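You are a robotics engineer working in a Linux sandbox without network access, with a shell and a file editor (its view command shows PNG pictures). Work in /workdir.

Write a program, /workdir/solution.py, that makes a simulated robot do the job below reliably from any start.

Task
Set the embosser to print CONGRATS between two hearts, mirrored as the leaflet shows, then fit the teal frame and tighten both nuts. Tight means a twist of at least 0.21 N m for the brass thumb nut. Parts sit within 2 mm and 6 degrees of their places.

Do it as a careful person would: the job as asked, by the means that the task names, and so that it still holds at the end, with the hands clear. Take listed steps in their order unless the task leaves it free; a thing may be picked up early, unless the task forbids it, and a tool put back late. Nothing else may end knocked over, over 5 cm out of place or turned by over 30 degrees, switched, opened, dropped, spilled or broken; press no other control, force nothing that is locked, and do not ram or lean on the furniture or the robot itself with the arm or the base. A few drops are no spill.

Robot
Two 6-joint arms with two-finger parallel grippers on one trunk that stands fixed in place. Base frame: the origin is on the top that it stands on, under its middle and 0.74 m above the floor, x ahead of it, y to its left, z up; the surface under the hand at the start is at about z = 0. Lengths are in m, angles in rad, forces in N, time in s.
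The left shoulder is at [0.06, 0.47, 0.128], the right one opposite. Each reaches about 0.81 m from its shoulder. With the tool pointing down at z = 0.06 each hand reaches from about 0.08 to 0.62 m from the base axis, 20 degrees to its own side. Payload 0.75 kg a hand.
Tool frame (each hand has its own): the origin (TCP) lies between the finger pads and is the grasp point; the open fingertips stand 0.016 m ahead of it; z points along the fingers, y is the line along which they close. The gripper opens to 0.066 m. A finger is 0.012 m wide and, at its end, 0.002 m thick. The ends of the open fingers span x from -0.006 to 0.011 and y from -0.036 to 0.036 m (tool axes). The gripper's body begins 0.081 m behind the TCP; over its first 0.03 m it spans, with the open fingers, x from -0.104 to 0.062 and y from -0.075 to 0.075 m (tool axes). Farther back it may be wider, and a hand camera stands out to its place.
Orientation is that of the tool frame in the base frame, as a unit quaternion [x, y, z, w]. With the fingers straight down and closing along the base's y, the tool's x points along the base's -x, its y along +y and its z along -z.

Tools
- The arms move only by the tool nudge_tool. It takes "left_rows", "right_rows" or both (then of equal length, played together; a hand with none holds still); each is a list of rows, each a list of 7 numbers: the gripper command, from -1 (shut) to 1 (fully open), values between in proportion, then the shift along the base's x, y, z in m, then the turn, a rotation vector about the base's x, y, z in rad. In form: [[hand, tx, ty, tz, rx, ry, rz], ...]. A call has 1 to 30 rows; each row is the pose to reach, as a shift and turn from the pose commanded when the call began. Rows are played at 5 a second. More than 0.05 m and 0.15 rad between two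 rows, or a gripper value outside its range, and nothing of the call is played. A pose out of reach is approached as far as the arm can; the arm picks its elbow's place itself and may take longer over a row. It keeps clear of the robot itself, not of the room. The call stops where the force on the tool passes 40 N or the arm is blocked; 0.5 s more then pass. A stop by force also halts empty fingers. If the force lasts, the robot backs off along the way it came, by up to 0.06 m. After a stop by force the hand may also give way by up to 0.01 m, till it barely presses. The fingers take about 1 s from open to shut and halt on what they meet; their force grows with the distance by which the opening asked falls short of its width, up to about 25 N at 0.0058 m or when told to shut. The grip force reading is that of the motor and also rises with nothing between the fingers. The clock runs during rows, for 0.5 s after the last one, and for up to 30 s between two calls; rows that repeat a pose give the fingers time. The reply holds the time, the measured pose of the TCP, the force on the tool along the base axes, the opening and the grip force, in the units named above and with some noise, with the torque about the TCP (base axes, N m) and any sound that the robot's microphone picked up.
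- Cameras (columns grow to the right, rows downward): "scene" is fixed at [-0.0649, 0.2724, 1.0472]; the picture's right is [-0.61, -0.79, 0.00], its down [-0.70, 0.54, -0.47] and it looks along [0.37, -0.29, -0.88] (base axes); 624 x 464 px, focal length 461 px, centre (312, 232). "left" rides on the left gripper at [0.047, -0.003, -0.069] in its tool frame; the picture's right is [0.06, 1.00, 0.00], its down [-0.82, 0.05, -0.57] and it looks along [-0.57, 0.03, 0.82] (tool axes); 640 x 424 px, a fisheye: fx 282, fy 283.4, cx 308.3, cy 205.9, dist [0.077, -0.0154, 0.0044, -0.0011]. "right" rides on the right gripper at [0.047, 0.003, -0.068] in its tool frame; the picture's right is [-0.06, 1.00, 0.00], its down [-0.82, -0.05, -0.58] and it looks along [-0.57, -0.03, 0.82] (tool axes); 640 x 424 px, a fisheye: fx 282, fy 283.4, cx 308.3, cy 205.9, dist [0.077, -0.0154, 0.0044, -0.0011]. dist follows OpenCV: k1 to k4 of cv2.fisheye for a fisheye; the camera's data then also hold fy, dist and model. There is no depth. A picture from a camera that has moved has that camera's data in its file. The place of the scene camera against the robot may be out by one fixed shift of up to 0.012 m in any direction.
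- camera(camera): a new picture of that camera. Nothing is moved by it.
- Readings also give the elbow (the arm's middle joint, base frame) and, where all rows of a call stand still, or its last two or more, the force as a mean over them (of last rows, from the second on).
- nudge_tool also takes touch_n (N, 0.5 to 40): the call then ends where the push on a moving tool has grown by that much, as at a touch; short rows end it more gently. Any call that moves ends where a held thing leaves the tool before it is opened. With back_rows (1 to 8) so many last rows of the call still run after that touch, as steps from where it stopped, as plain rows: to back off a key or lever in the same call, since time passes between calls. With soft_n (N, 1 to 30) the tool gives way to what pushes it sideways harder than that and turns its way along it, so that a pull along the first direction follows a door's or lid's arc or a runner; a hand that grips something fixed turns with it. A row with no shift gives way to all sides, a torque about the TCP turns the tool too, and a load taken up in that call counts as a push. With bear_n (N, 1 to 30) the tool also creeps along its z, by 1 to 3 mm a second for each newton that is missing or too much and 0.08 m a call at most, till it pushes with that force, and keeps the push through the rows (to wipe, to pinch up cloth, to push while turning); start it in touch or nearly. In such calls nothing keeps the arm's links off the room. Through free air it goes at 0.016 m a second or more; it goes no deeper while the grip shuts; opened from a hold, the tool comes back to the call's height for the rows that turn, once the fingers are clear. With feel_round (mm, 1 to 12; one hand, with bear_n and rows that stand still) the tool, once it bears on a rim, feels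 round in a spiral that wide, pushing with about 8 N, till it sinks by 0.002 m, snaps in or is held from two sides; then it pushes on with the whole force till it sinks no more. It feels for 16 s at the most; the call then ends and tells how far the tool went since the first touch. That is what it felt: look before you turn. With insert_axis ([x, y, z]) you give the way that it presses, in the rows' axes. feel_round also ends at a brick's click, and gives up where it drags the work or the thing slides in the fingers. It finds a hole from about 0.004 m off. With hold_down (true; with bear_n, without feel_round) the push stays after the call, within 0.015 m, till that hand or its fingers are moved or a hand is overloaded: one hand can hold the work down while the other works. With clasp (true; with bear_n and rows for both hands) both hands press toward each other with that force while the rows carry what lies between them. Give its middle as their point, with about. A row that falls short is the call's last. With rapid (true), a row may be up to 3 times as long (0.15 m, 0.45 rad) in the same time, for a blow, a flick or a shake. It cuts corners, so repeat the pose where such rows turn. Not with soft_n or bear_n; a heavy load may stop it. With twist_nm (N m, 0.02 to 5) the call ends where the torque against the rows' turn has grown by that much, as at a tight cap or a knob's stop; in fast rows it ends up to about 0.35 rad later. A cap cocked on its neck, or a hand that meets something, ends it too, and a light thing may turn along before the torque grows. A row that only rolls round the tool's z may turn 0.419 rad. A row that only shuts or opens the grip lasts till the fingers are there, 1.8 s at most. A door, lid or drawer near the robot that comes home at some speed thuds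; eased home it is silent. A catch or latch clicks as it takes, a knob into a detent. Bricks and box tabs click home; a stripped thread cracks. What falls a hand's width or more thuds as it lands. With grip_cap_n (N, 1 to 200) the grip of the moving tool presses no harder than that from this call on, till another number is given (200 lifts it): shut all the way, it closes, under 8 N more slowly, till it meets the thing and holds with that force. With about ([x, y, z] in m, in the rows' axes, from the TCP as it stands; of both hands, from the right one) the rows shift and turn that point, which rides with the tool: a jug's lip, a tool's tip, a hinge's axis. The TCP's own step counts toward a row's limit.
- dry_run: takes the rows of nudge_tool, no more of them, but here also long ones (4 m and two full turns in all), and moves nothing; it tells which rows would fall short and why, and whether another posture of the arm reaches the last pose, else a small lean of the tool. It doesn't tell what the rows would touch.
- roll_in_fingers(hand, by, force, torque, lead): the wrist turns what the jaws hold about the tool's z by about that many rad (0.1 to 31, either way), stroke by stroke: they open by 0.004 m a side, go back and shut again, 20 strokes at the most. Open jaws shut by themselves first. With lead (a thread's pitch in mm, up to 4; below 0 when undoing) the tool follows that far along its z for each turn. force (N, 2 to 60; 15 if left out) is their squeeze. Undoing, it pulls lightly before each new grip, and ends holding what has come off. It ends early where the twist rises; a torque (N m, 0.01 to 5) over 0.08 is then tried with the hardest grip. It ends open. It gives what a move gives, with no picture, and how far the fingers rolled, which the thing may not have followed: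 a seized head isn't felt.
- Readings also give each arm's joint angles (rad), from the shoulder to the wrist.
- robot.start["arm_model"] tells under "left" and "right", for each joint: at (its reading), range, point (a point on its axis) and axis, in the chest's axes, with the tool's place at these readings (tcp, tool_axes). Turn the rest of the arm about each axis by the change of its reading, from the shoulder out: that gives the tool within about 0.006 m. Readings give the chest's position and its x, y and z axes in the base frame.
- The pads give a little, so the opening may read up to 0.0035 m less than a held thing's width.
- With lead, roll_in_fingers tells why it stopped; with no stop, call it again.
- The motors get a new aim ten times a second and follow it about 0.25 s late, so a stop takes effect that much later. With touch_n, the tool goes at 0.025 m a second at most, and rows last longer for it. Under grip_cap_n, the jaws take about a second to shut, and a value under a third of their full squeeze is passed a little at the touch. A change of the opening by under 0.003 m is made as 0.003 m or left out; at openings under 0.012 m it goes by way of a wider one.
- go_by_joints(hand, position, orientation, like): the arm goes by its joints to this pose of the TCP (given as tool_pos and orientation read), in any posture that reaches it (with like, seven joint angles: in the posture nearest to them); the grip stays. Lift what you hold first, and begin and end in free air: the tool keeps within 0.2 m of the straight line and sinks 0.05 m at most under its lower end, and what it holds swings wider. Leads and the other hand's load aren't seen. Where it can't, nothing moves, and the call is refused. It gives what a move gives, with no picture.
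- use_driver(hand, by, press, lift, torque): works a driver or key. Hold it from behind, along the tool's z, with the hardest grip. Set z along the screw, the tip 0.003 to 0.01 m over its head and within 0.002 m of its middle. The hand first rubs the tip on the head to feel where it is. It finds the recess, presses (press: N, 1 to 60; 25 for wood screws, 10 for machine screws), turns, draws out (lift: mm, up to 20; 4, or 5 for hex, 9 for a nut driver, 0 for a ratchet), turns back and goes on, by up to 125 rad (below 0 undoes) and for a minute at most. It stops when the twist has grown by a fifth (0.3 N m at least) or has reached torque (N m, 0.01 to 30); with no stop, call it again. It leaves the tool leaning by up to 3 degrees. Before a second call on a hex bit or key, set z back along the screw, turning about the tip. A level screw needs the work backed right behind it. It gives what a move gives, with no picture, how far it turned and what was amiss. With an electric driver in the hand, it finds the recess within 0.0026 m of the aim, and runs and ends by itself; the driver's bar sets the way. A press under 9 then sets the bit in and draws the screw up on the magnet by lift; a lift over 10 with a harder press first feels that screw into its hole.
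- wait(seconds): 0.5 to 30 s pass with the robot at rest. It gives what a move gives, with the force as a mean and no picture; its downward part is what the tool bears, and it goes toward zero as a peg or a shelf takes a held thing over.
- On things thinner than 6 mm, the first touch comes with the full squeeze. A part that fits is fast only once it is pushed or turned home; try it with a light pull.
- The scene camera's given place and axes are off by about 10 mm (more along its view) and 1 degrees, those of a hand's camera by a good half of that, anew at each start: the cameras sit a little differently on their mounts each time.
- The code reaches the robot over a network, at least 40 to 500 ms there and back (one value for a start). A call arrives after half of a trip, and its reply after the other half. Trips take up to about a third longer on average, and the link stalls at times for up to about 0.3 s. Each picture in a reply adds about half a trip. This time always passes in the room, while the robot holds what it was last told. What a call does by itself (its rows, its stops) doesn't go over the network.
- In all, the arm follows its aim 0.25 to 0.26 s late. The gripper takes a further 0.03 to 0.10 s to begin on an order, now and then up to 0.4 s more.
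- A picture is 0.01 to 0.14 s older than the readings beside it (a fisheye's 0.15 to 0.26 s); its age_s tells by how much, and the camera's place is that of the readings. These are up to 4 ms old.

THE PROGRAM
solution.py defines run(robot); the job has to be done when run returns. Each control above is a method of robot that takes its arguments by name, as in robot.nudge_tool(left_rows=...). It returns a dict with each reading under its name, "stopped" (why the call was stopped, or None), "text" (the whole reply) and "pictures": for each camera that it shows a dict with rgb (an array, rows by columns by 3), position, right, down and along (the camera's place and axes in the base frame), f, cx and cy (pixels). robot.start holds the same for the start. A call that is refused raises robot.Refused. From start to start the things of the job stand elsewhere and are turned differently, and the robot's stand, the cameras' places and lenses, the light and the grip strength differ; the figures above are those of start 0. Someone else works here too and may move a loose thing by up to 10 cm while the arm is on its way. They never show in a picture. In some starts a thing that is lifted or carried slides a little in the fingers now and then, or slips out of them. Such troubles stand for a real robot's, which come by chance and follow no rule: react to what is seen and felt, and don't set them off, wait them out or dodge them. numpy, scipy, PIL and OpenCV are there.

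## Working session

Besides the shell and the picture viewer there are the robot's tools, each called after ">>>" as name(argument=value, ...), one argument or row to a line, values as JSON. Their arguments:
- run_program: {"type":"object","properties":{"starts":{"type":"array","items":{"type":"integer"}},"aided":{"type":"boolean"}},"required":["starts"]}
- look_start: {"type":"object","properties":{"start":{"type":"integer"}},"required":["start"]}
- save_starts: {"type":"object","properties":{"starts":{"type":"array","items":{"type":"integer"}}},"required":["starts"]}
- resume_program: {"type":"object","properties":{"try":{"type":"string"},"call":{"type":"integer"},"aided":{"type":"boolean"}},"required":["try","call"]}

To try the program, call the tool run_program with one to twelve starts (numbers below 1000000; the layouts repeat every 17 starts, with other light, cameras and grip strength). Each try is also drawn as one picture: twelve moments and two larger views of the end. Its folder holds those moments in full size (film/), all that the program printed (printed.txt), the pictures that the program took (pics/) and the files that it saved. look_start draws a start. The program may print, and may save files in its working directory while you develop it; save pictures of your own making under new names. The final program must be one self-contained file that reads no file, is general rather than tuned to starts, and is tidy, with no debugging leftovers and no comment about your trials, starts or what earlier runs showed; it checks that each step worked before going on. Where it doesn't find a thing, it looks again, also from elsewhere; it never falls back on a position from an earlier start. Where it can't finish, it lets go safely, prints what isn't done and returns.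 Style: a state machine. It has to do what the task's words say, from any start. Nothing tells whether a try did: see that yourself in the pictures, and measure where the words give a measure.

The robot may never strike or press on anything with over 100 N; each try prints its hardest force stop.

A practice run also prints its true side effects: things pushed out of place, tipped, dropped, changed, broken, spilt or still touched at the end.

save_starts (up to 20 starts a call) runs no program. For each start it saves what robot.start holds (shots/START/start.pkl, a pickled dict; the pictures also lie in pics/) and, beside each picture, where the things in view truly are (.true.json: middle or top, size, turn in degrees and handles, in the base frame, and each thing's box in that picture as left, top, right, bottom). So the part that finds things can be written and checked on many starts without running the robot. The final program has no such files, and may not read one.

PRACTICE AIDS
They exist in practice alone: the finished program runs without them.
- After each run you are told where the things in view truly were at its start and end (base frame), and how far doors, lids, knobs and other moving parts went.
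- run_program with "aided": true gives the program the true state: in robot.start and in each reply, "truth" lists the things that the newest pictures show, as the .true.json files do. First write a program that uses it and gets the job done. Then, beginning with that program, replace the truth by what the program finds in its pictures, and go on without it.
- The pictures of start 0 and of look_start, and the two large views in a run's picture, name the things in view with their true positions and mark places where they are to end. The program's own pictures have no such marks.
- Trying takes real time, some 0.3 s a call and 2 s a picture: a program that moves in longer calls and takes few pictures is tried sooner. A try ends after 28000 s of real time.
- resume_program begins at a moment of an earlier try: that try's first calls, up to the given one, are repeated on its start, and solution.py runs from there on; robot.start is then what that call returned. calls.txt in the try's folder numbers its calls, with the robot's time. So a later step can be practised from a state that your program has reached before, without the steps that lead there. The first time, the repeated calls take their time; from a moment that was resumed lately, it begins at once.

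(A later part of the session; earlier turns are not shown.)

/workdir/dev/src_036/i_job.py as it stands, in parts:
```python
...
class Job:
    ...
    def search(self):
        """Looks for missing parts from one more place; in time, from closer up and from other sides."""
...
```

```bash
cd /workdir; cat src/e_arm.py
```

```text
# ---------------------------------------------------------------- the arms

DOWN = pose(np.diag([-1.0, 1.0, -1.0]))     # the tool pointing down, its camera towards the robot
FULL_OPENING, FULL_SQUEEZE = 66 * MM, 200
SAFE_FOLD = 0.1


class Interrupted(Exception):
    """A move was stopped or fell far short."""


def fold_margin(q):
    """About how much farther an arm may fold before its hand meets the upper arm or the arm's foot."""
    across = math.sin(q[5]) ** 2
    at_upper_arm = min(2.99 - 0.3 * q[4] - 0.06 * (across + abs(q[3])), 2.77)
    at_foot = 2.85 - 0.15 * q[1] - 0.28 * q[4] - 0.04 * across
    return min(at_upper_arm, at_foot) - q[2]


class Drive:
    """How an arm's joints trail their aims: by a sag under gravity, and by a play against the way they go.

    It is learnt from move to move, together with the offset between the true aim and the one reckoned here.
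    """

    SAG = np.diag([0, 0.065, 0.029, 0.02, 0.03, 0]) + np.diag([0, -0.037, 0, 0, 0], 1)
    PLAY = np.array([4.6, 10.5, 7.6, 2.2, 1.7, 5.5]) * 1e-3
    SCATTER = np.array([1.2, 2.0, 1.5, 2.0, 2.2, 2.5]) * 1e-3
    WANDER = 0.75 * MM

    def __init__(self):
        self.bias, self.play = np.zeros(6), self.PLAY.copy()
        self.cov = spread(*mm(3, 3, 3), 0.008, 0.008, 0.008, *self.SCATTER, *self.PLAY / 6)

    def lead(self, J, way=0):
        return self.SAG @ J[2] + self.bias + way * self.play

    def doubt_aim(self, sigma):
        self.cov[:6], self.cov[:, :6] = 0, 0
        self.cov[:6, :6] = anyhow(sigma, 3 * sigma)

    def learn(self, T, J, lag, way, travel):
        """Takes the lag after a free move; gives the change that the reckoned aim needs."""
        self.cov[6:12, 6:12] += spread(*self.SCATTER / 3) * min(0.02 + travel, 1)
        offset = np.linalg.solve(J, np.block([[np.eye(3), np.zeros((3, 3))], [np.zeros((3, 3)), T[:3, :3]]]))
        moved = way != 0
        H = np.hstack([offset, np.eye(6), np.diag(way)])[moved]
        noise = spread(*self.SCATTER[moved]) + self.WANDER ** 2 * H[:, :3] @ H[:, :3].T
        gain = self.cov @ H.T @ np.linalg.inv(H @ self.cov @ H.T + noise)
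        change = gain @ (lag - self.lead(J, way))[moved]
        self.cov -= gain @ H @ self.cov
        self.bias += change[6:12]
        self.play += change[12:]
        return -offset @ change[:6]


class Arm:
    """One arm. Its true joint angles are the read ones plus an error that the cameras measure."""

    JOINTS = [0, 1, 3, 4, 5, 6]
    SHOULDER, WRIST = [1], [3, 4, 5]
    WOBBLE = np.array([0.7, 0.9, 1.2, 2.0, 2.0, 2.0]) * 1e-3
    STRAIGHT_ELBOW = 0.45

    def __init__(self, robot, side, belief):
        self.robot, self.side, self.belief = robot, side, belief
        start, model = robot.start, robot.start["arm_model"][side]
        chest = pose(orthonormal(start["chest axes"]), start["chest position"])
        self.home = np.array(model["at"])[self.JOINTS]
        self.limits = np.array(model["range"])[self.JOINTS].T
        self.points = apply(chest, np.array(model["point"])[self.JOINTS])
        self.axes = unit(np.array(model["axis"])[self.JOINTS] @ chest[:3, :3].T)
        self.home_pose = chest @ pose(orthonormal(model["tool_axes"]), model["tcp"])
        self.shoulder = self.points[1]
        self.roll_way = np.eye(6)[5] * np.sign(self.axes[5] @ self.home_pose[:3, 2])

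        self.error = np.zeros(12)           # a lasting part, and a part that changes with the posture
        belief.enrol(self, spread(*np.array([1.2, 1.2, 1.5, 3, 3, 4]) * DEG, *self.WOBBLE))
        picture = start["pictures"][side]
        self.lens = Lens(picture)
        given = pose(orthonormal([picture["right"], picture["down"], picture["along"]]), picture["position"])
        self.camera = Thing(belief, "camera", None, inv(self.home_pose) @ given,
                            spread(*mm(4, 4, 7), 0.01, 0.01, 0.01), self)

        self.q = self.home.copy()
        self.opening, self.grip = start[f"{side}_opening"], 1.0
        self.drive, self.trim = Drive(), np.zeros(6)
        self.aim = self.q + self.drive.lead(self.jacobian(self.q)[1])

    # -- kinematics

    def chain(self, q):
        """The tool's pose, and the twist that each joint gives it."""
        R, p, twists = np.eye(3), np.zeros(3), np.zeros((2, 6, 3))
        for i, (axis, point, turn) in enumerate(zip(self.axes, self.points, q - self.home)):
            twists[0, i], twists[1, i] = R @ point + p, R @ axis
            R = R @ rot(axis * turn)
            p = twists[0, i] - R @ point
        return pose(R, p) @ self.home_pose, np.vstack([np.cross(twists[0], twists[1]).T, twists[1].T])

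    def tool_at(self, q):
        return self.chain(q + self.error[:6] + self.error[6:])[0]

    def pose(self):
        return self.tool_at(self.q)

    def sensitivity(self):
        S = np.zeros((6, len(self.belief.cov)))
        S[:, self.slot] = np.tile(self.chain(self.q + self.error[:6] + self.error[6:])[1], 2)
        return S

    def correct(self, step):
        self.error += step

    def jacobian(self, q):
        T, twists = self.chain(q)
        return T, adjoint(shift(*-T[:3, 3])) @ twists

    def _miss(self, q, T):
        now, J = self.jacobian(q)
        return gap(now, T), J

    def solve(self, T, near=None, roll_slack=0.0):
        """Joint readings that put the true tool at T, or None. The last joint may stop short by roll_slack."""
        error = self.error[:6] + self.error[6:]
        if near is None:
            way = T[:3, 3] - self.shoulder
            q = np.array([math.atan2(way[1], way[0]) * self.axes[0, 2], 0.2, 1.4, 0, 1.5, 0])
            q[5] = rotvec(self.chain(q)[0][:3, :3].T @ T[:3, :3])[2] * self.roll_way[5]
        else:
            q = near + error
        for _ in range(20):
            miss, J = self._miss(q, T)
            if np.abs(miss).max() < 1e-5:
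                break
            step = np.linalg.solve(J.T @ J + 1e-6 * np.eye(6), J.T @ miss)
            q = q + step / max(1.0, np.abs(step).max() / 0.4)
        else:
            return None
        q = q - error
        if near is None:
            q[5] = wrap(q[5])
        allowed = q.clip(self.limits[0] + 0.06, self.limits[1] - 0.06)
        in_range = np.all(np.abs(q - allowed) <= np.eye(6)[5] * roll_slack)
        return allowed if in_range and q[2] >= self.STRAIGHT_ELBOW and fold_margin(allowed) > -0.08 else None

    def can_pass(self, path):
        """Whether the arm stays clear of itself along these joint angles. Where that is close, the robot is asked."""
        if min(map(fold_margin, path)) > SAFE_FOLD:
            return True
        lead_in = np.linspace(self.aim, path[0] - 0.5 * np.eye(6)[2], 16)[1:]
        aims = [q + self.drive.lead(self.jacobian(q)[1]) + 0.02 * np.eye(6)[2] for q in path]
        verdict = self.robot.dry_run(**self._rows([*lead_in, *aims]))["text"]
        short = re.search(r"fall short: row ([\d, ]+)", verdict)
        return not short or int(short[1].split()[-1]) <= len(lead_in)

    def fine_step(self, now, goal):
        """The turns of shoulder and wrist that take a held pose to the goal's place and heading,
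        and the shift and turn that the wrist contributes."""
        J = (adjoint(shift(*-now[:3, 3])) @ self.sensitivity()[:, self.slot])[[0, 1, 2, 5], :6]
        step, joints = np.zeros(6), self.SHOULDER + self.WRIST
        step[joints] = np.linalg.solve(J[:, joints], gap(now, goal)[[0, 1, 2, 5]])
        return step, J[:, self.WRIST] @ step[self.WRIST]

    # -- readings

    def read(self, reply):
        """Takes the joint angles that agree best with the read ones and with the read pose of the tool."""
        side = self.side
        q = np.array(reply[f"{side}_joint angles"])[self.JOINTS]
        miss, J = self._miss(q, pose(Rotation.from_quat(reply[f"{side}_orientation"]).as_matrix(),
                                     reply[f"{side}_tool_pos"]))
        weighted = J.T / np.square([0.1 * MM, 0.0008]).repeat(3)
        q = q + np.linalg.solve(weighted @ J + np.eye(6) / 0.0007 ** 2, weighted @ miss)
        travel = np.abs(q - self.q) @ [1, 1, 1, 1, 1, 0.3]
        keep = math.exp(-travel / 0.5 - min(travel, 0.02))
        self.error[6:] *= keep
        self.belief.fade(slice(self.slot.start + 6, self.slot.stop), keep, (1 - keep ** 2) * spread(*self.WOBBLE))
        self.q, self.opening = q, reply[f"{side}_opening"]
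        return reply

    def snap(self):
        return self.robot.camera(camera=self.side)["pictures"][self.side]["rgb"]

    # -- moves

    def lose_aim(self):
        """After a stop the robot aims so as to stay where it is."""
        self.aim = self.q + self.drive.lead(self.jacobian(self.q)[1])
        self.drive.doubt_aim(2.5 * MM)

    def _rows(self, aims):
        base = self.chain(self.aim)[0]
        return {f"{self.side}_rows": [[self.grip, *gap(base, self.chain(aim)[0]).tolist()] for aim in aims]}

    def _play(self, aims, **options):
        reply = self.read(self.robot.nudge_tool(**self._rows(aims), **options))
        self.aim = aims[-1].copy()
        if reply["stopped"] or "out of reach" in reply["text"] or np.abs(self.aim - self.q).max() > 0.15:
            self.lose_aim()
            raise Interrupted(reply["stopped"] or f"the {self.side} arm fell short")
        return reply

    def _drive(self, aims):
        steps = []
        for a, b in zip([self.aim] + aims, aims):
            step = gap(self.chain(a)[0], self.chain(b)[0])
            count = math.ceil(max(np.linalg.norm(step[:3]) / 0.045, np.linalg.norm(step[3:]) / 0.135, 1))
            steps += list(np.linspace(a, b, count + 1)[1:])
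        steps += steps[-1:]
        for first in range(0, len(steps), 30):
            self._play(steps[first:first + 30])
            if self.grip == -1 and self.opening < 8 * MM:
                raise Interrupted("the fingers are empty")

    def _paced(self, knots, speed):
        """Joint angles along the knots, one for each row, easing in and out."""
        steps = [gap(self.chain(a)[0], self.chain(b)[0]) for a, b in zip(knots, knots[1:])]
        along = np.cumsum([0] + [max(np.linalg.norm(step[:3]) / (0.2 * speed), np.linalg.norm(step[3:]) / 0.11, 1e-6)
                                 for step in steps])
        count = math.ceil(along[-1] + min(4.0, 2 * along[-1]))
        pace = np.minimum(np.minimum(np.arange(1, count + 1) / 3, (np.arange(count, 0, -1) / 4) ** 1.5), 1)
        return np.stack([np.interp(np.cumsum(pace) / pace.sum() * along[-1], along, joint)
                         for joint in np.transpose(knots)], 1)

    def follow(self, legs, speed=0.12, touching=False):
        """Goes through the legs, each a list of joint angles that leads on from the one before."""
        before, start, place, way, aims = self.q, self.q, self.q, np.zeros(6), []
        self.trim = np.zeros(6)
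        for leg in legs:
            for q in self._paced([start, *leg], speed):
                driven = np.abs(q - place) > 0.0015
                way, place = np.where(driven, np.sign(q - place), way), np.where(driven, q, place)
                aims.append((q + self.drive.lead(self.jacobian(q)[1], way)).clip(*self.limits))
            start = leg[-1]
        if aims:
            self._drive(aims)
        if aims and not touching:
            travel = np.abs(self.q - before)
            way = way * (travel > 0.004)
            self.aim += self.drive.learn(*self.jacobian(self.q), self.aim - self.q, way, travel.sum())

    def turn_joints(self, step, joints):
        """Turns only the given joints. The others are aimed at the middle of their play, where they stay put.
        A joint leaps as it breaks loose, so a short turn takes a run-up."""
        way = np.zeros(6)
        way[joints] = np.sign(step[joints]) * (np.abs(step[joints]) > 0.0016)
        step, before = step * (way != 0), self.q
        start = self.q + self.drive.lead(self.jacobian(self.q)[1], way) + self.trim
        goal = start + step
        short = (way != 0) & (np.abs(step) < 0.006) & np.isin(range(6), self.WRIST)
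        start = np.where(short, goal - way * (0.01 + 2 * self.drive.play), start)
        self._drive([start] * (1 + short.any()) + [start + share * (goal - start) for share in (0.4, 0.75, 1)])
        if joints is self.WRIST:
            self.trim[joints] += np.clip((step - self.q + before) / 2, -0.003, 0.003)[joints]

    def straight(self, q_from, T, roll_slack=0.2):
        """A leg on which the tool goes straight to T, or None."""
        start = self.tool_at(q_from)
        step = gap(start, T)
        count = math.ceil(max(np.linalg.norm(step[:3]) / 0.015, np.linalg.norm(step[3:]) / 0.2, 1))
        leg = [q_from]
        for share in np.arange(1, count + 1) / count:
            leg.append(self.solve(pose(rot(step[3:] * share) @ start[:3, :3], start[:3, 3] + step[:3] * share),
                                  leg[-1], roll_slack))
            if leg[-1] is None:
                return None
        return leg[1:]

    def glide(self, T, speed=0.05, touching=False):
        leg = self.straight(self.q, T)
        if leg is None:
            raise Interrupted(f"the {self.side} arm cannot reach")
        self.follow([leg], speed, touching)

    def settle(self, T, within, tries=3):
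        for _ in range(tries):
            self.glide(T)
            if np.linalg.norm(gap(self.pose(), T)[:3]) < within:
                break

    def set_opening(self, opening):
        self.grip = float(np.clip(2 * opening / FULL_OPENING - 1, -1, 1))
        self._play([self.aim] * 2, grip_cap_n=FULL_SQUEEZE)

    def _sweep(self, step, pace):
        shares = np.linspace(0, 1, min(math.ceil(abs(step[5]) / pace), 24) + 1)[1:]
        return [self.aim + share * step for share in (*shares, 1, 1)]

    def roll(self, turn):
        """Rolls the last joint briskly, clockwise from behind."""
        self._play(self._sweep(turn * self.roll_way, 0.42), rapid=True)

    def screw(self, turn, pace, pitch, squeeze, twist):
        """Shuts the fingers and rolls them down a thread; tells whether the twist rose as far as given.
        Shutting and rolling are one call, so that the twist counts from nothing."""
        sink = turn / (2 * math.pi) * pitch / self.jacobian(self.q)[1][2, 1]
        self.grip = -1.0
        try:
            self._play([self.aim] * 4 + self._sweep(turn * self.roll_way - sink * np.eye(6)[1], pace),
                       rapid=pace > 0.14, grip_cap_n=squeeze, twist_nm=twist)
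        except Interrupted as stop:
            if "torque" not in str(stop):
                raise
            return True
        return False
```

```bash
cd /workdir; cat > /tmp/s.py <<'E'
import re,glob,numpy as np
for f in sorted(glob.glob('/workdir/runs/03[3567]_start*/trace.txt')):
    out=[];cur=None;first=False
    for l in open(f):
        m=re.match(r'\d+ t=\d+ (\w+) (.*) (left|right)$',l)
        if m:
            cur=m[2]; 
            if m[1]=='grasp': first=True
        if 'held thing left' in l: out.append(f'OUT[{cur}]')
        m=re.search(r'held \[(.*)\]',l)
        if m:
            v=np.array(m[1].split(),float)
            if first: base=None; first=False; shown=False
            if (abs(v[2])>1.6 or abs(v[0])>3 or abs(v[4])>60) and not shown: out.append(f"{cur.replace('tile ','').replace('the ','')}:{v[0]:.0f},{v[2]:.0f},{v[4]:.0f}"); shown=True
    print(f.split('/')[3],' '.join(out))
E
python3 /tmp/s.py
```

```text
033_start51 2 (C):0,2,-7 4 (N):-0,-2,-0 8 (T):1,2,12
033_start52 7 (A):0,-2,13 9 (S):-0,-2,-8 10 (heart):1,2,8 left nut:-1,-2,8
033_start55 1 (heart):-0,-2,-4 1 (heart):-0,-2,-5
033_start56 1 (heart):-0,2,-22 8 (T):-0,2,6 frame:-1,2,2
033_start58 3 (O):0,2,-10 9 (S):-0,-2,12
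033_start60 8 (T):0,-2,5
033_start61 1 (heart):-3,-0,-7 10 (heart):-2,2,-11
033_start62 3 (O):0,3,-8 9 (S):0,4,-15
033_start63 6 (R):1,2,-14 9 (S):0,2,-2
033_start65 5 (G):-2,-2,20 right nut:-2,-2,4
033_start66 8 (T):0,2,-6
033_start67 3 (O):1,2,-0 5 (G):1,-3,4 8 (T):0,2,0 frame:-1,-2,-9
035_start68 
035_start69 2 (C):-0,2,-4 5 (G):-0,2,-15 6 (R):-0,2,-6 9 (S):-1,4,-11 10 (heart):0,3,-6 left nut:-1,-2,4
035_start71 5 (G):1,-2,13 10 (heart):-2,2,-18
035_start72 9 (S):1,-2,-4 frame:-0,-2,-5
035_start73 
035_start74 3 (O):-0,-2,-0 8 (T):-1,-2,2 10 (heart):-0,3,-16 right nut:0,-2,-2
035_start76 1 (heart):-1,2,-13
035_start77 8 (T):-0,2,10 left nut:-0,-2,3
035_start79 1 (heart):-2,2,-10 10 (heart):0,2,-9 left nut:-1,2,10
035_start81 3 (O):2,2,3 4 (N):1,-2,-2 7 (A):0,2,3 10 (heart):-1,-3,-8
035_start82 
035_start84 1 (heart):-1,2,1 4 (N):-2,-2,-3 5 (G):-0,-2,1
036_start100 6 (R):-1,2,-6 7 (A):-0,2,-3 frame:-1,5,-7
036_start101 4 (N):-0,2,1 4 (N):1,-2,8 5 (G):1,4,6 8 (T):-1,7,11 10 (heart):2,-3,5 OUT[the right nut] right nut:-12,2,802
036_start85 1 (heart):-2,2,-19 2 (C):2,-3,-5 4 (N):-1,-3,3 5 (G):-0,-2,13 frame:-2,3,-4
036_start87 6 (R):-0,-2,7 7 (A):-1,-2,15 8 (T):0,-2,-4 9 (S):-0,-2,4 frame:-0,-2,-23
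036_start88 2 (C):1,-2,3 5 (G):-1,-2,-11 9 (S):-0,3,18
036_start89 2 (C):-0,-2,11 5 (G):1,-2,16
036_start92 3 (O):1,-2,-7 9 (S):-0,-3,-12 10 (heart):-1,-2,-12
036_start94 
036_start95 4 (N):1,-2,-4 7 (A):-3,-2,12 10 (heart):-2,2,-9 frame:-2,2,-0
036_start96 1 (heart):0,2,-16 4 (N):-0,6,-19 7 (A):-0,2,-12 8 (T):0,-2,-0
036_start97 1 (heart):0,3,14 3 (O):1,2,7 4 (N):-0,-4,-9 4 (N):0,2,4 9 (S):1,4,8 left nut:-0,-2,0
036_start98 5 (G):-1,-3,18 6 (R):1,2,9 8 (T):-0,-2,12 10 (heart):1,-3,-17
037_start102 1 (heart):-2,2,-11 2 (C):-1,3,-6 6 (R):-2,3,-7 10 (heart):0,-3,1 10 (heart):-0,3,-12
037_start103 2 (C):-0,2,-17 5 (G):0,-2,6 6 (R):-2,2,-8 7 (A):2,-2,2 9 (S):-1,-2,16
037_start104 3 (O):2,-3,3 4 (N):1,4,16 6 (R):-1,3,-16 7 (A):-1,-2,22 9 (S):-0,-3,-3
037_start105 5 (G):-1,-2,19 10 (heart):1,-2,6
037_start106 
037_start107 4 (N):-0,2,13 5 (G):-4,-0,-3
037_start108 right nut:-0,-2,-9
037_start109 1 (heart):-1,2,-0 6 (R):-1,2,-12 9 (S):-0,-2,-17 OUT[the right nut] right nut:-3,8,11
037_start110 5 (G):0,2,22
037_start111 4 (N):2,-2,2 8 (T):-1,2,7
037_start112 4 (N):-0,3,-2 7 (A):1,2,8
037_start113 1 (heart):-0,2,-9 6 (R):0,2,20 OUT[the right nut]
```

```bash
cd /workdir; grep -A110 "held thing left" runs/037_start109/trace.txt | cut -c1-170 | sed -n 12,75p
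```

```text
   opening 0.0267
325 t=797 choose the right nut right
325 t=797 carry the right nut right
   pic 327 right rail:119/137 frame:117/127 ♥:30/31 O:72/73 C:64/68 nut:52/57 parts [E]Pn held [-2.8 -0.1  7.8  0.8 10.6  0. ]
327 t=802 seat the right nut right
   pic 329 right rail:101/126 frame:110/124 ♥:57/61 O:67/71 C:61/65 nut:52/56 parts [E]Pn held [-2.8 -0.1  7.7  0.8  9.9  0. ]
   turn 330 [22.2] got [-0.2 19.7  1.8 -0.3 -1.2  0. ] at [-0.5  1.5  8.1 21.2  4.9 -1.2]
   pic 331 right rail:103/125 frame:112/119 ♥:57/61 O:68/71 C:62/65 nut:52/56 parts EPn held [-2.7 -0.1  7.6  2.2  8.7  0. ]
331 t=808 release the right nut right
   turn 332 [6.4] got [ 0.2  5.6  0.2 -0.3 -1.8  0.2] at [-0.5  1.6  6.2 23.2  7.6 -1.2]
334 t=816 verify the right nut right
   pic 335 right rail:133/147 frame:121/128 ♥:62/63 O:72/74 C:67/69 nut:18/59! parts [E]Pn
   done False [ -0.4   3.5   3.1  -5.9 -96.1   1.6]
335 t=816 choose the right nut right
335 t=816 search the right nut right
   pic 337 right rail:103/108 frame:49/60 ♥:60/64 G:71/71 O:77/77 N:75/80 C:72/76 parts EPn[n]
337 t=822 choose the right nut right
   grip right [ 365.9 -324.3   34.6] direct True cost 0.0 open 0.046 q [0.45, 0.09, 2.06, -0.0, 0.99, 0.43] cpu 3.8
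337 t=822 approach the right nut right
   pic 340 right rail:43/43 frame:62/82 ♥:61/63 G:74/75 O:75/75 N:72/80 C:68/72 parts EPnn
340 t=831 choose the right nut right
340 t=831 search the right nut right
   pic 342 right rail:102/110 frame:50/61 ♥:63/65 G:71/71 O:77/77 N:75/80 C:74/76 parts EPn[n]
342 t=834 choose the right nut right
   grip right [ 365.7 -324.3   34.8] direct True cost 0.1 open 0.046 q [0.45, 0.09, 2.06, -0.0, 0.99, -0.62] cpu 3.2
342 t=834 approach the right nut right
   pic 345 right rail:22/22 frame:33/33 ♥:58/63 O:39/40 C:53/56 parts [E][P]n[n]
345 t=844 grasp the right nut right
   opening 0.0283
348 t=854 choose the right nut right
348 t=854 carry the right nut right
   pic 350 right rail:111/136 frame:112/125 ♥:14/18! O:71/73 C:62/65 nut:41/60 parts [E]Pn held [-0.8 -1.5  1.2  7.3 -6.9 -0. ]
350 t=857 seat the right nut right
   pic 352 right rail:104/128 frame:108/117 ♥:58/62 O:69/71 C:62/64 nut:41/60 parts EPn held [-0.8 -1.4  1.2  5.2 -5.9 -0. ]
   turn 353 [-0.4 -6.5  0.2] got [-0.1  0.1  1.2 -3.7 -5.2  0.2] at [-0.  -0.7 15.1 -7.7 -0.1  3.7]
   turn 354 [ 3.5 -3.  -1.8] got [ 0.1  0.3 -0.6 -2.2  1.4  5.2] at [-0.2 -1.  15.2 -9.3  1.4 -0.3]
   turn 355 [ 5.5 -3.6 -2.8] got [-0.1 -0.3  0.3  7.3 -8.3 -0.5] at [ 1.8 -0.  15.2 -4.7 -7.8 -3.8]
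   turn 356 [-1.5  4.3  0.8] got [-0.1  0.1 -0.1  3.5  5.1 -2. ] at [ 0.8  0.8 15.2 -0.9 -3.4 -3.7]
   turn 357 [-4.8 -0.6  2.5] got [ 0.1 -0.5 -0.2 -4.9  1.6  2.3] at [ 0.4 -0.1 15.4 -4.8 -1.7 -3.4]
   turn 358 [22.4] got [ 0.1 25.5 -0.4  0.3 -0.4 -0. ] at [-1.6  0.4  6.8 -0.1 22.6 -3.4]
   pic 359 right rail:100/126 frame:106/117 ♥:57/61 O:68/71 C:62/64 nut:39/60 parts EPn held [-0.8 -1.4  1.1  4.6 -9.6  0. ]
359 t=874 release the right nut right
   turn 360 [3.2] got [ 0.2  0.5 -0.6  0.1 -0.8  0.1] at [-1.1  0.5  7.1  0.2 25.3 -2.9]
362 t=882 verify the right nut right
   pic 363 right rail:134/147 frame:120/125 ♥:60/63 O:73/74 C:65/68 nut:13/60! parts [E]Pn
   done False [ -4.6  -1.3   4.9 117.9 -93.4  -3.2]
363 t=882 choose the right nut right
363 t=882 search the right nut right
   pic 365 right rail:106/109 frame:47/60 ♥:63/65 G:71/71 O:77/77 N:76/80 C:73/76 parts EPn
365 t=889 choose the right nut right
365 t=889 search the right nut right
   pic 367 right rail:125/132 frame:63/75 ♥:61/68 R:80/83 A:70/73 G:77/79 O:87/93 N:87/95 C:91/92 T:67/67 S:71/72 parts E[P]n
367 t=894 choose the right nut right
367 t=894 search the right nut right
   pic 369 right rail:51/52 frame:20/25! ♥:25/25 O:29/29 C:27/27 parts E[P]n
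369 t=900 choose the right nut right
369 t=900 search the right nut right
   pic 371 right rail:50/54 frame:70/95 ♥:65/73 O:20/21 C:76/83 parts [E]Pn
371 t=904 choose the right nut right
371 t=904 search the right nut right
   pic 373 right rail:68/69 frame:28/35! ♥:33/35 O:14/14! C:18/21! parts E[P]n
373 t=909 choose the right nut right
373 t=909 search the right nut right
   pic 375 right rail:46/57 frame:82/96 ♥:58/63 parts [E][P]n[n]
```

```bash
cd /workdir; python3 dev/rp.py 037_start109 1 None 3 -309 -316 -321 327 -327 335 -345 -350 -365 2>&1 | tail -5
```

```text
(no output)
```

View /workdir/dev/a.png

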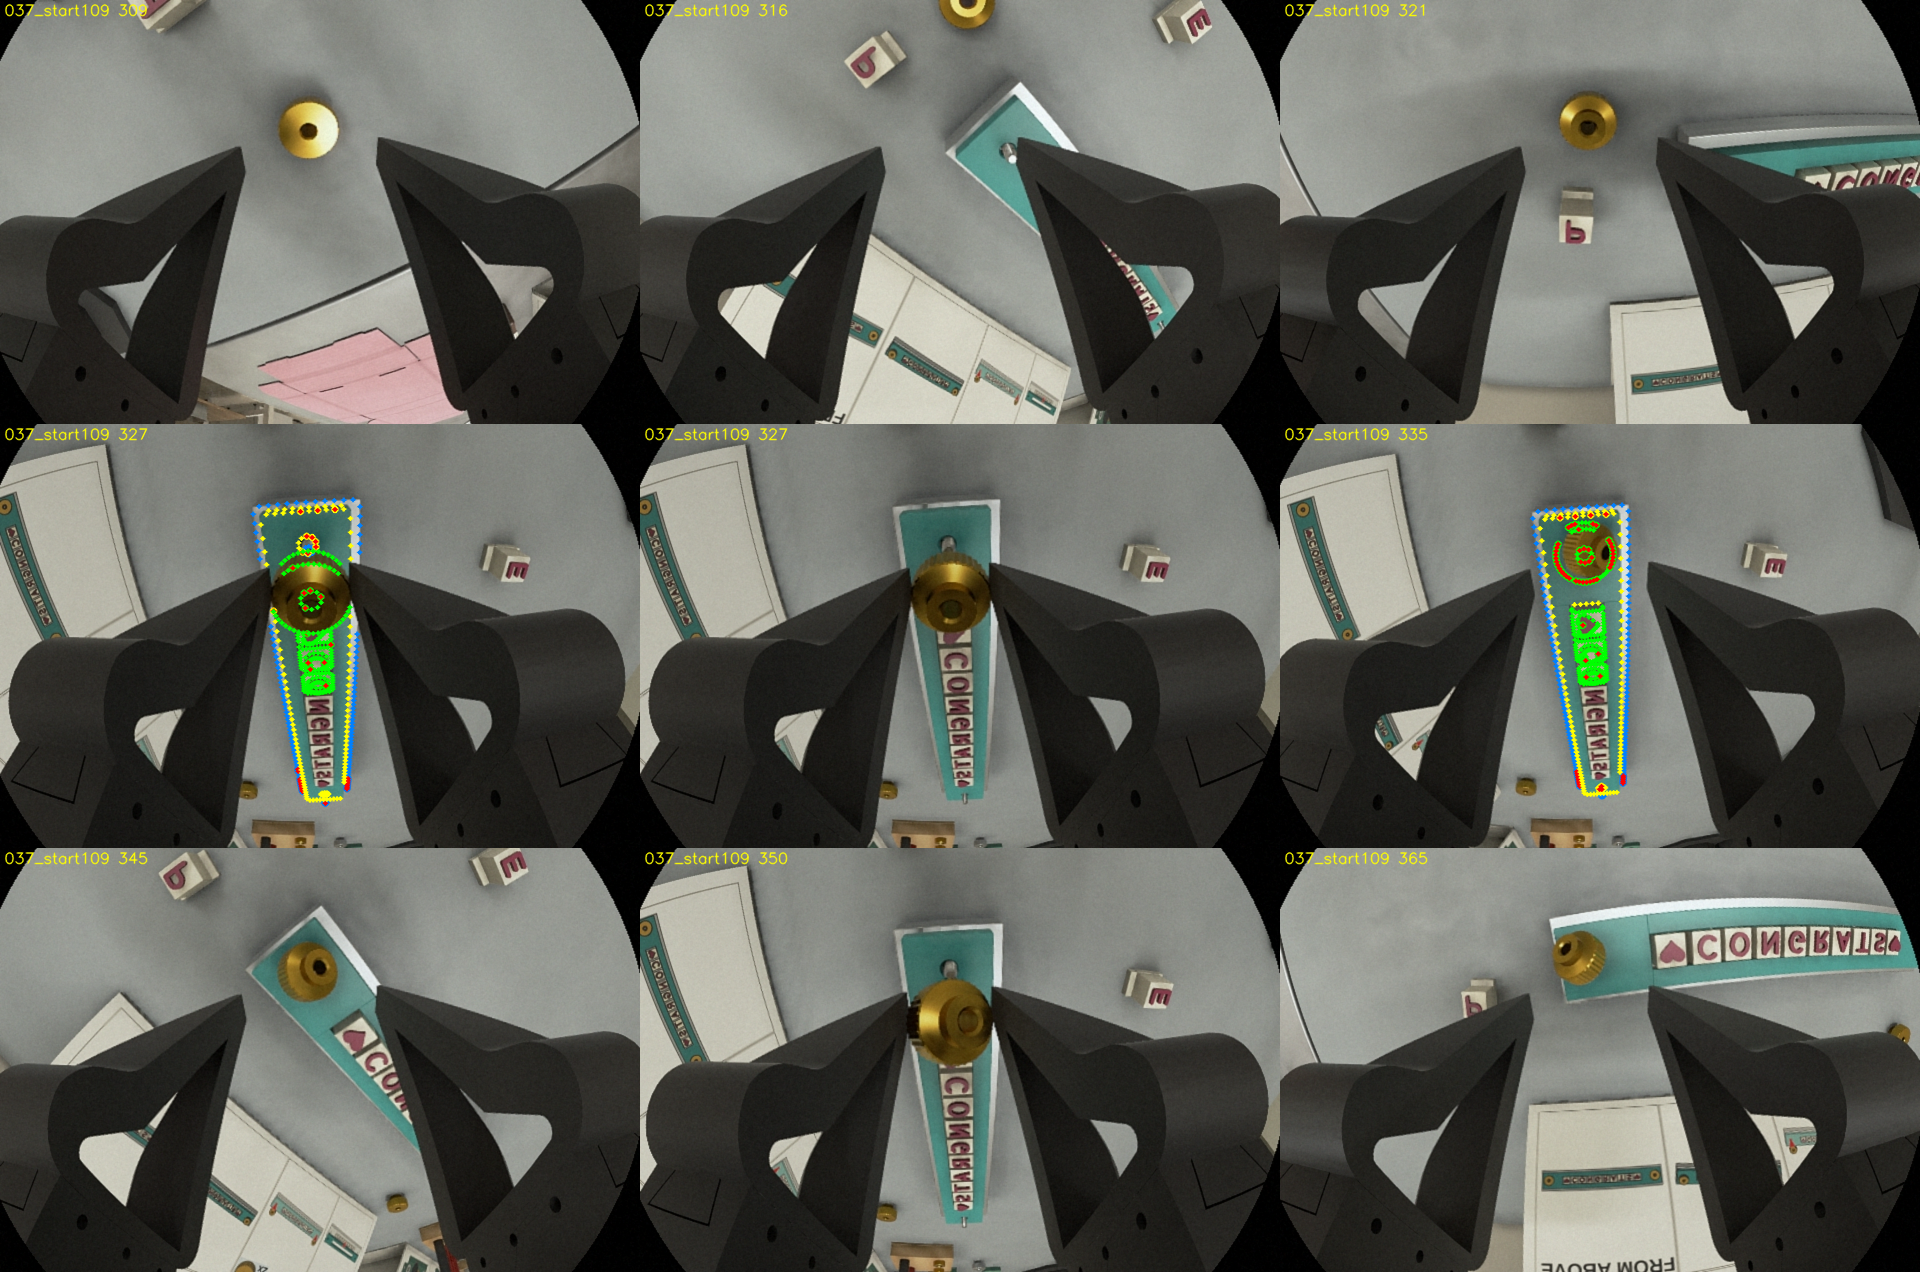

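```bash
cd /workdir; python3 dev/rp.py 037_start113 1 None 3 -324 -333 -335 -337 -339 -341 2>&1 | tail -5; cp dev/a.png dev/b.png; grep -v "   turn" runs/037_start106/trace.txt | cut -c1-150 | head -90
```

```text
0 t=0 find_rail  right
   pic 3 right  parts 
3 t=8 survey  right
   pic 5 right rail:248/259 frame:138/179 parts [T][P][n]
   pic 7 right rail:156/160 frame:148/181 parts TPn[R][S][♥][E][A][N]
   pic 9 right rail:180/180 frame:172/210 parts TPn[R]S♥[E][A][N][O]
   pic 11 right rail:64/66 frame:89/112 parts [T]P[n][R]S♥[E]AN[O]
   pic 13 right rail:185/203 frame:40/52 parts [T][P][n]RS♥[E][A][N]O
   pic 15 right rail:82/84 frame:149/182 parts [T][P][n]RS♥EANO[C]
   pic 17 right rail:74/77 frame:89/89 parts T[P]nRS♥EANO[C]
   pic 19 right  parts TPnRS♥EANOC
   pic 21 right  parts TPnRS♥EANOC
   pic 24 left rail:240/245 frame:197/235 parts TPnRS♥EANOC[♥][n]
   pic 26 left frame:16/16! parts TPnRS♥EANOC♥n[G]
   pic 28 left rail:150/153 frame:121/132 parts TPnRS♥EANOC[♥][n][G]
   pic 30 left rail:153/168 frame:39/42 parts TPnR[S][♥]EANOC[♥][n][G]
   pic 32 left rail:39/43 frame:50/63 parts TPnR[S]♥EANOC[♥]nG
32 t=66 choose  left
   grip right [166.1 -12.8   0. ] direct True cost 0.4 open 0.038 q [1.33, 0.51, 1.53, 0.02, 1.1, 2.6] cpu 1.1
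32 t=66 approach tile 1 (heart) left
   pic 36 right rail:85/110 frame:32/35 parts TPnR[S][♥]EANOC♥nG
36 t=82 grasp tile 1 (heart) right
   opening 0.0176
40 t=90 choose tile 1 (heart) right
40 t=90 carry tile 1 (heart) right
   pic 42 right rail:88/88 frame:89/92 ♥:47/57 parts TPnRSE[A][N]OC♥nG held [ -1.7  -0.    1.3   2.8 -11.7  -1.3]
42 t=95 seat tile 1 (heart) right
   pic 44 right rail:78/78 frame:78/82 ♥:52/57 parts TPnRSE[A][N]OC♥nG held [ -2.    0.    1.6   4.  -14.2  -1. ]
49 t=106 release tile 1 (heart) right
52 t=111 verify tile 1 (heart) right
   pic 53 right rail:93/93 frame:87/88 ♥:90/94 parts TPnRSE[A][N]OC♥nG
   done True [ 0.2 -0.2 -0.1  0.7  3.8 -4.5]
53 t=111 choose tile 1 (heart) right
   grip right [ 346.2 -505.2   -0. ] direct True cost 0.1 open 0.038 q [-0.14, 0.02, 2.29, 0.02, 0.84, 1.72] cpu 0.1
53 t=111 approach tile 2 (C) right
   pic 56 right  parts TPnRSEANO[C]♥nG
56 t=118 grasp tile 2 (C) right
   opening 0.0176
59 t=125 choose tile 2 (C) right
59 t=125 carry tile 2 (C) right
   pic 61 right rail:90/90 frame:88/88 C:66/68 parts TPnRSE[A][N]O♥nG held [ -0.5   0.    0.3  -0.1 -13.9   2.2]
61 t=130 seat tile 2 (C) right
   pic 63 right rail:78/80 frame:79/80 ♥:32/36 C:65/68 parts TPnRSE[A]NO♥nG held [ -0.5  -0.    0.3  -0.9 -14.5   3.9]
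67 t=140 release tile 2 (C) right
70 t=146 verify tile 2 (C) right
   pic 71 right rail:98/98 frame:85/85 ♥:68/72 C:104/107 parts TPnRSE[A]NO♥nG
   done True [ 0.9  0.2 -0.3 -0.4 -5.1  1. ]
71 t=146 choose tile 2 (C) right
   grip right [ 115.  -335.8   -0. ] direct False cost 18.5 open 0.038 q [1.34, 0.16, 2.35, -0.1, 1.37, -0.08] cpu 0.9
76 t=146 approach tile 3 (O) right
   pic 80 right rail:6/14! frame:11/11! parts TP[n][P]SEAN[O]♥nG
80 t=157 grasp tile 3 (O) right
   opening 0.0166
84 t=166 choose tile 3 (O) right
84 t=166 relay tile 3 (O) right
   pic 86 right rail:177/179 frame:107/128 O:83/87 parts TPnPSE[A][N]♥[n]G held [  0.   -0.    1.2 -14.1  -0.2  -1.3]
90 t=181 choose tile 3 (O) right
90 t=181 search tile 3 (O) right
   pic 92 right rail:205/205 frame:137/183 ♥:95/104 C:91/92 parts T[P][n]PSEANO♥nG
92 t=187 choose tile 3 (O) right
92 t=187 search tile 3 (O) right
   pic 94 right rail:237/241 frame:88/119 ♥:76/83 C:109/118 parts TPnPSEANO♥[n]G
94 t=190 choose tile 3 (O) right
94 t=190 search tile 3 (O) right
   pic 97 right  parts TPnPSEANO♥nG
97 t=202 choose tile 3 (O) right
97 t=202 search tile 3 (O) right
   pic 99 right  parts TPnPSEANO♥nG
99 t=207 choose tile 3 (O) right
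99 t=207 search tile 3 (O) right
   pic 102 right rail:243/244 frame:96/131 parts TPnPSEA[N]O[♥][n]G
102 t=218 choose tile 3 (O) right
102 t=218 search tile 3 (O) right
102 t=218 choose tile 3 (O) right
102 t=218 search tile 3 (O) right
   pic 106 left rail:15/15! frame:95/115 parts TPnPSEANO♥nG
106 t=234 choose tile 3 (O) left
106 t=234 search tile 3 (O) left
   pic 108 left frame:66/70 parts TPnPSEANO♥n[G]
108 t=237 choose tile 3 (O) left
108 t=237 search tile 3 (O) left
   pic 111 right rail:216/216 frame:122/163 parts TPnPSEANO[♥]nG
111 t=249 choose tile 3 (O) right
111 t=249 search tile 3 (O) right
111 t=249 choose tile 3 (O) right
111 t=249 search tile 3 (O) right
   pic 114 right frame:5/9! parts TPnPSEANO♥nG
114 t=261 choose tile 3 (O) right
114 t=261 search tile 3 (O) right
114 t=261 choose tile 3 (O) right
```

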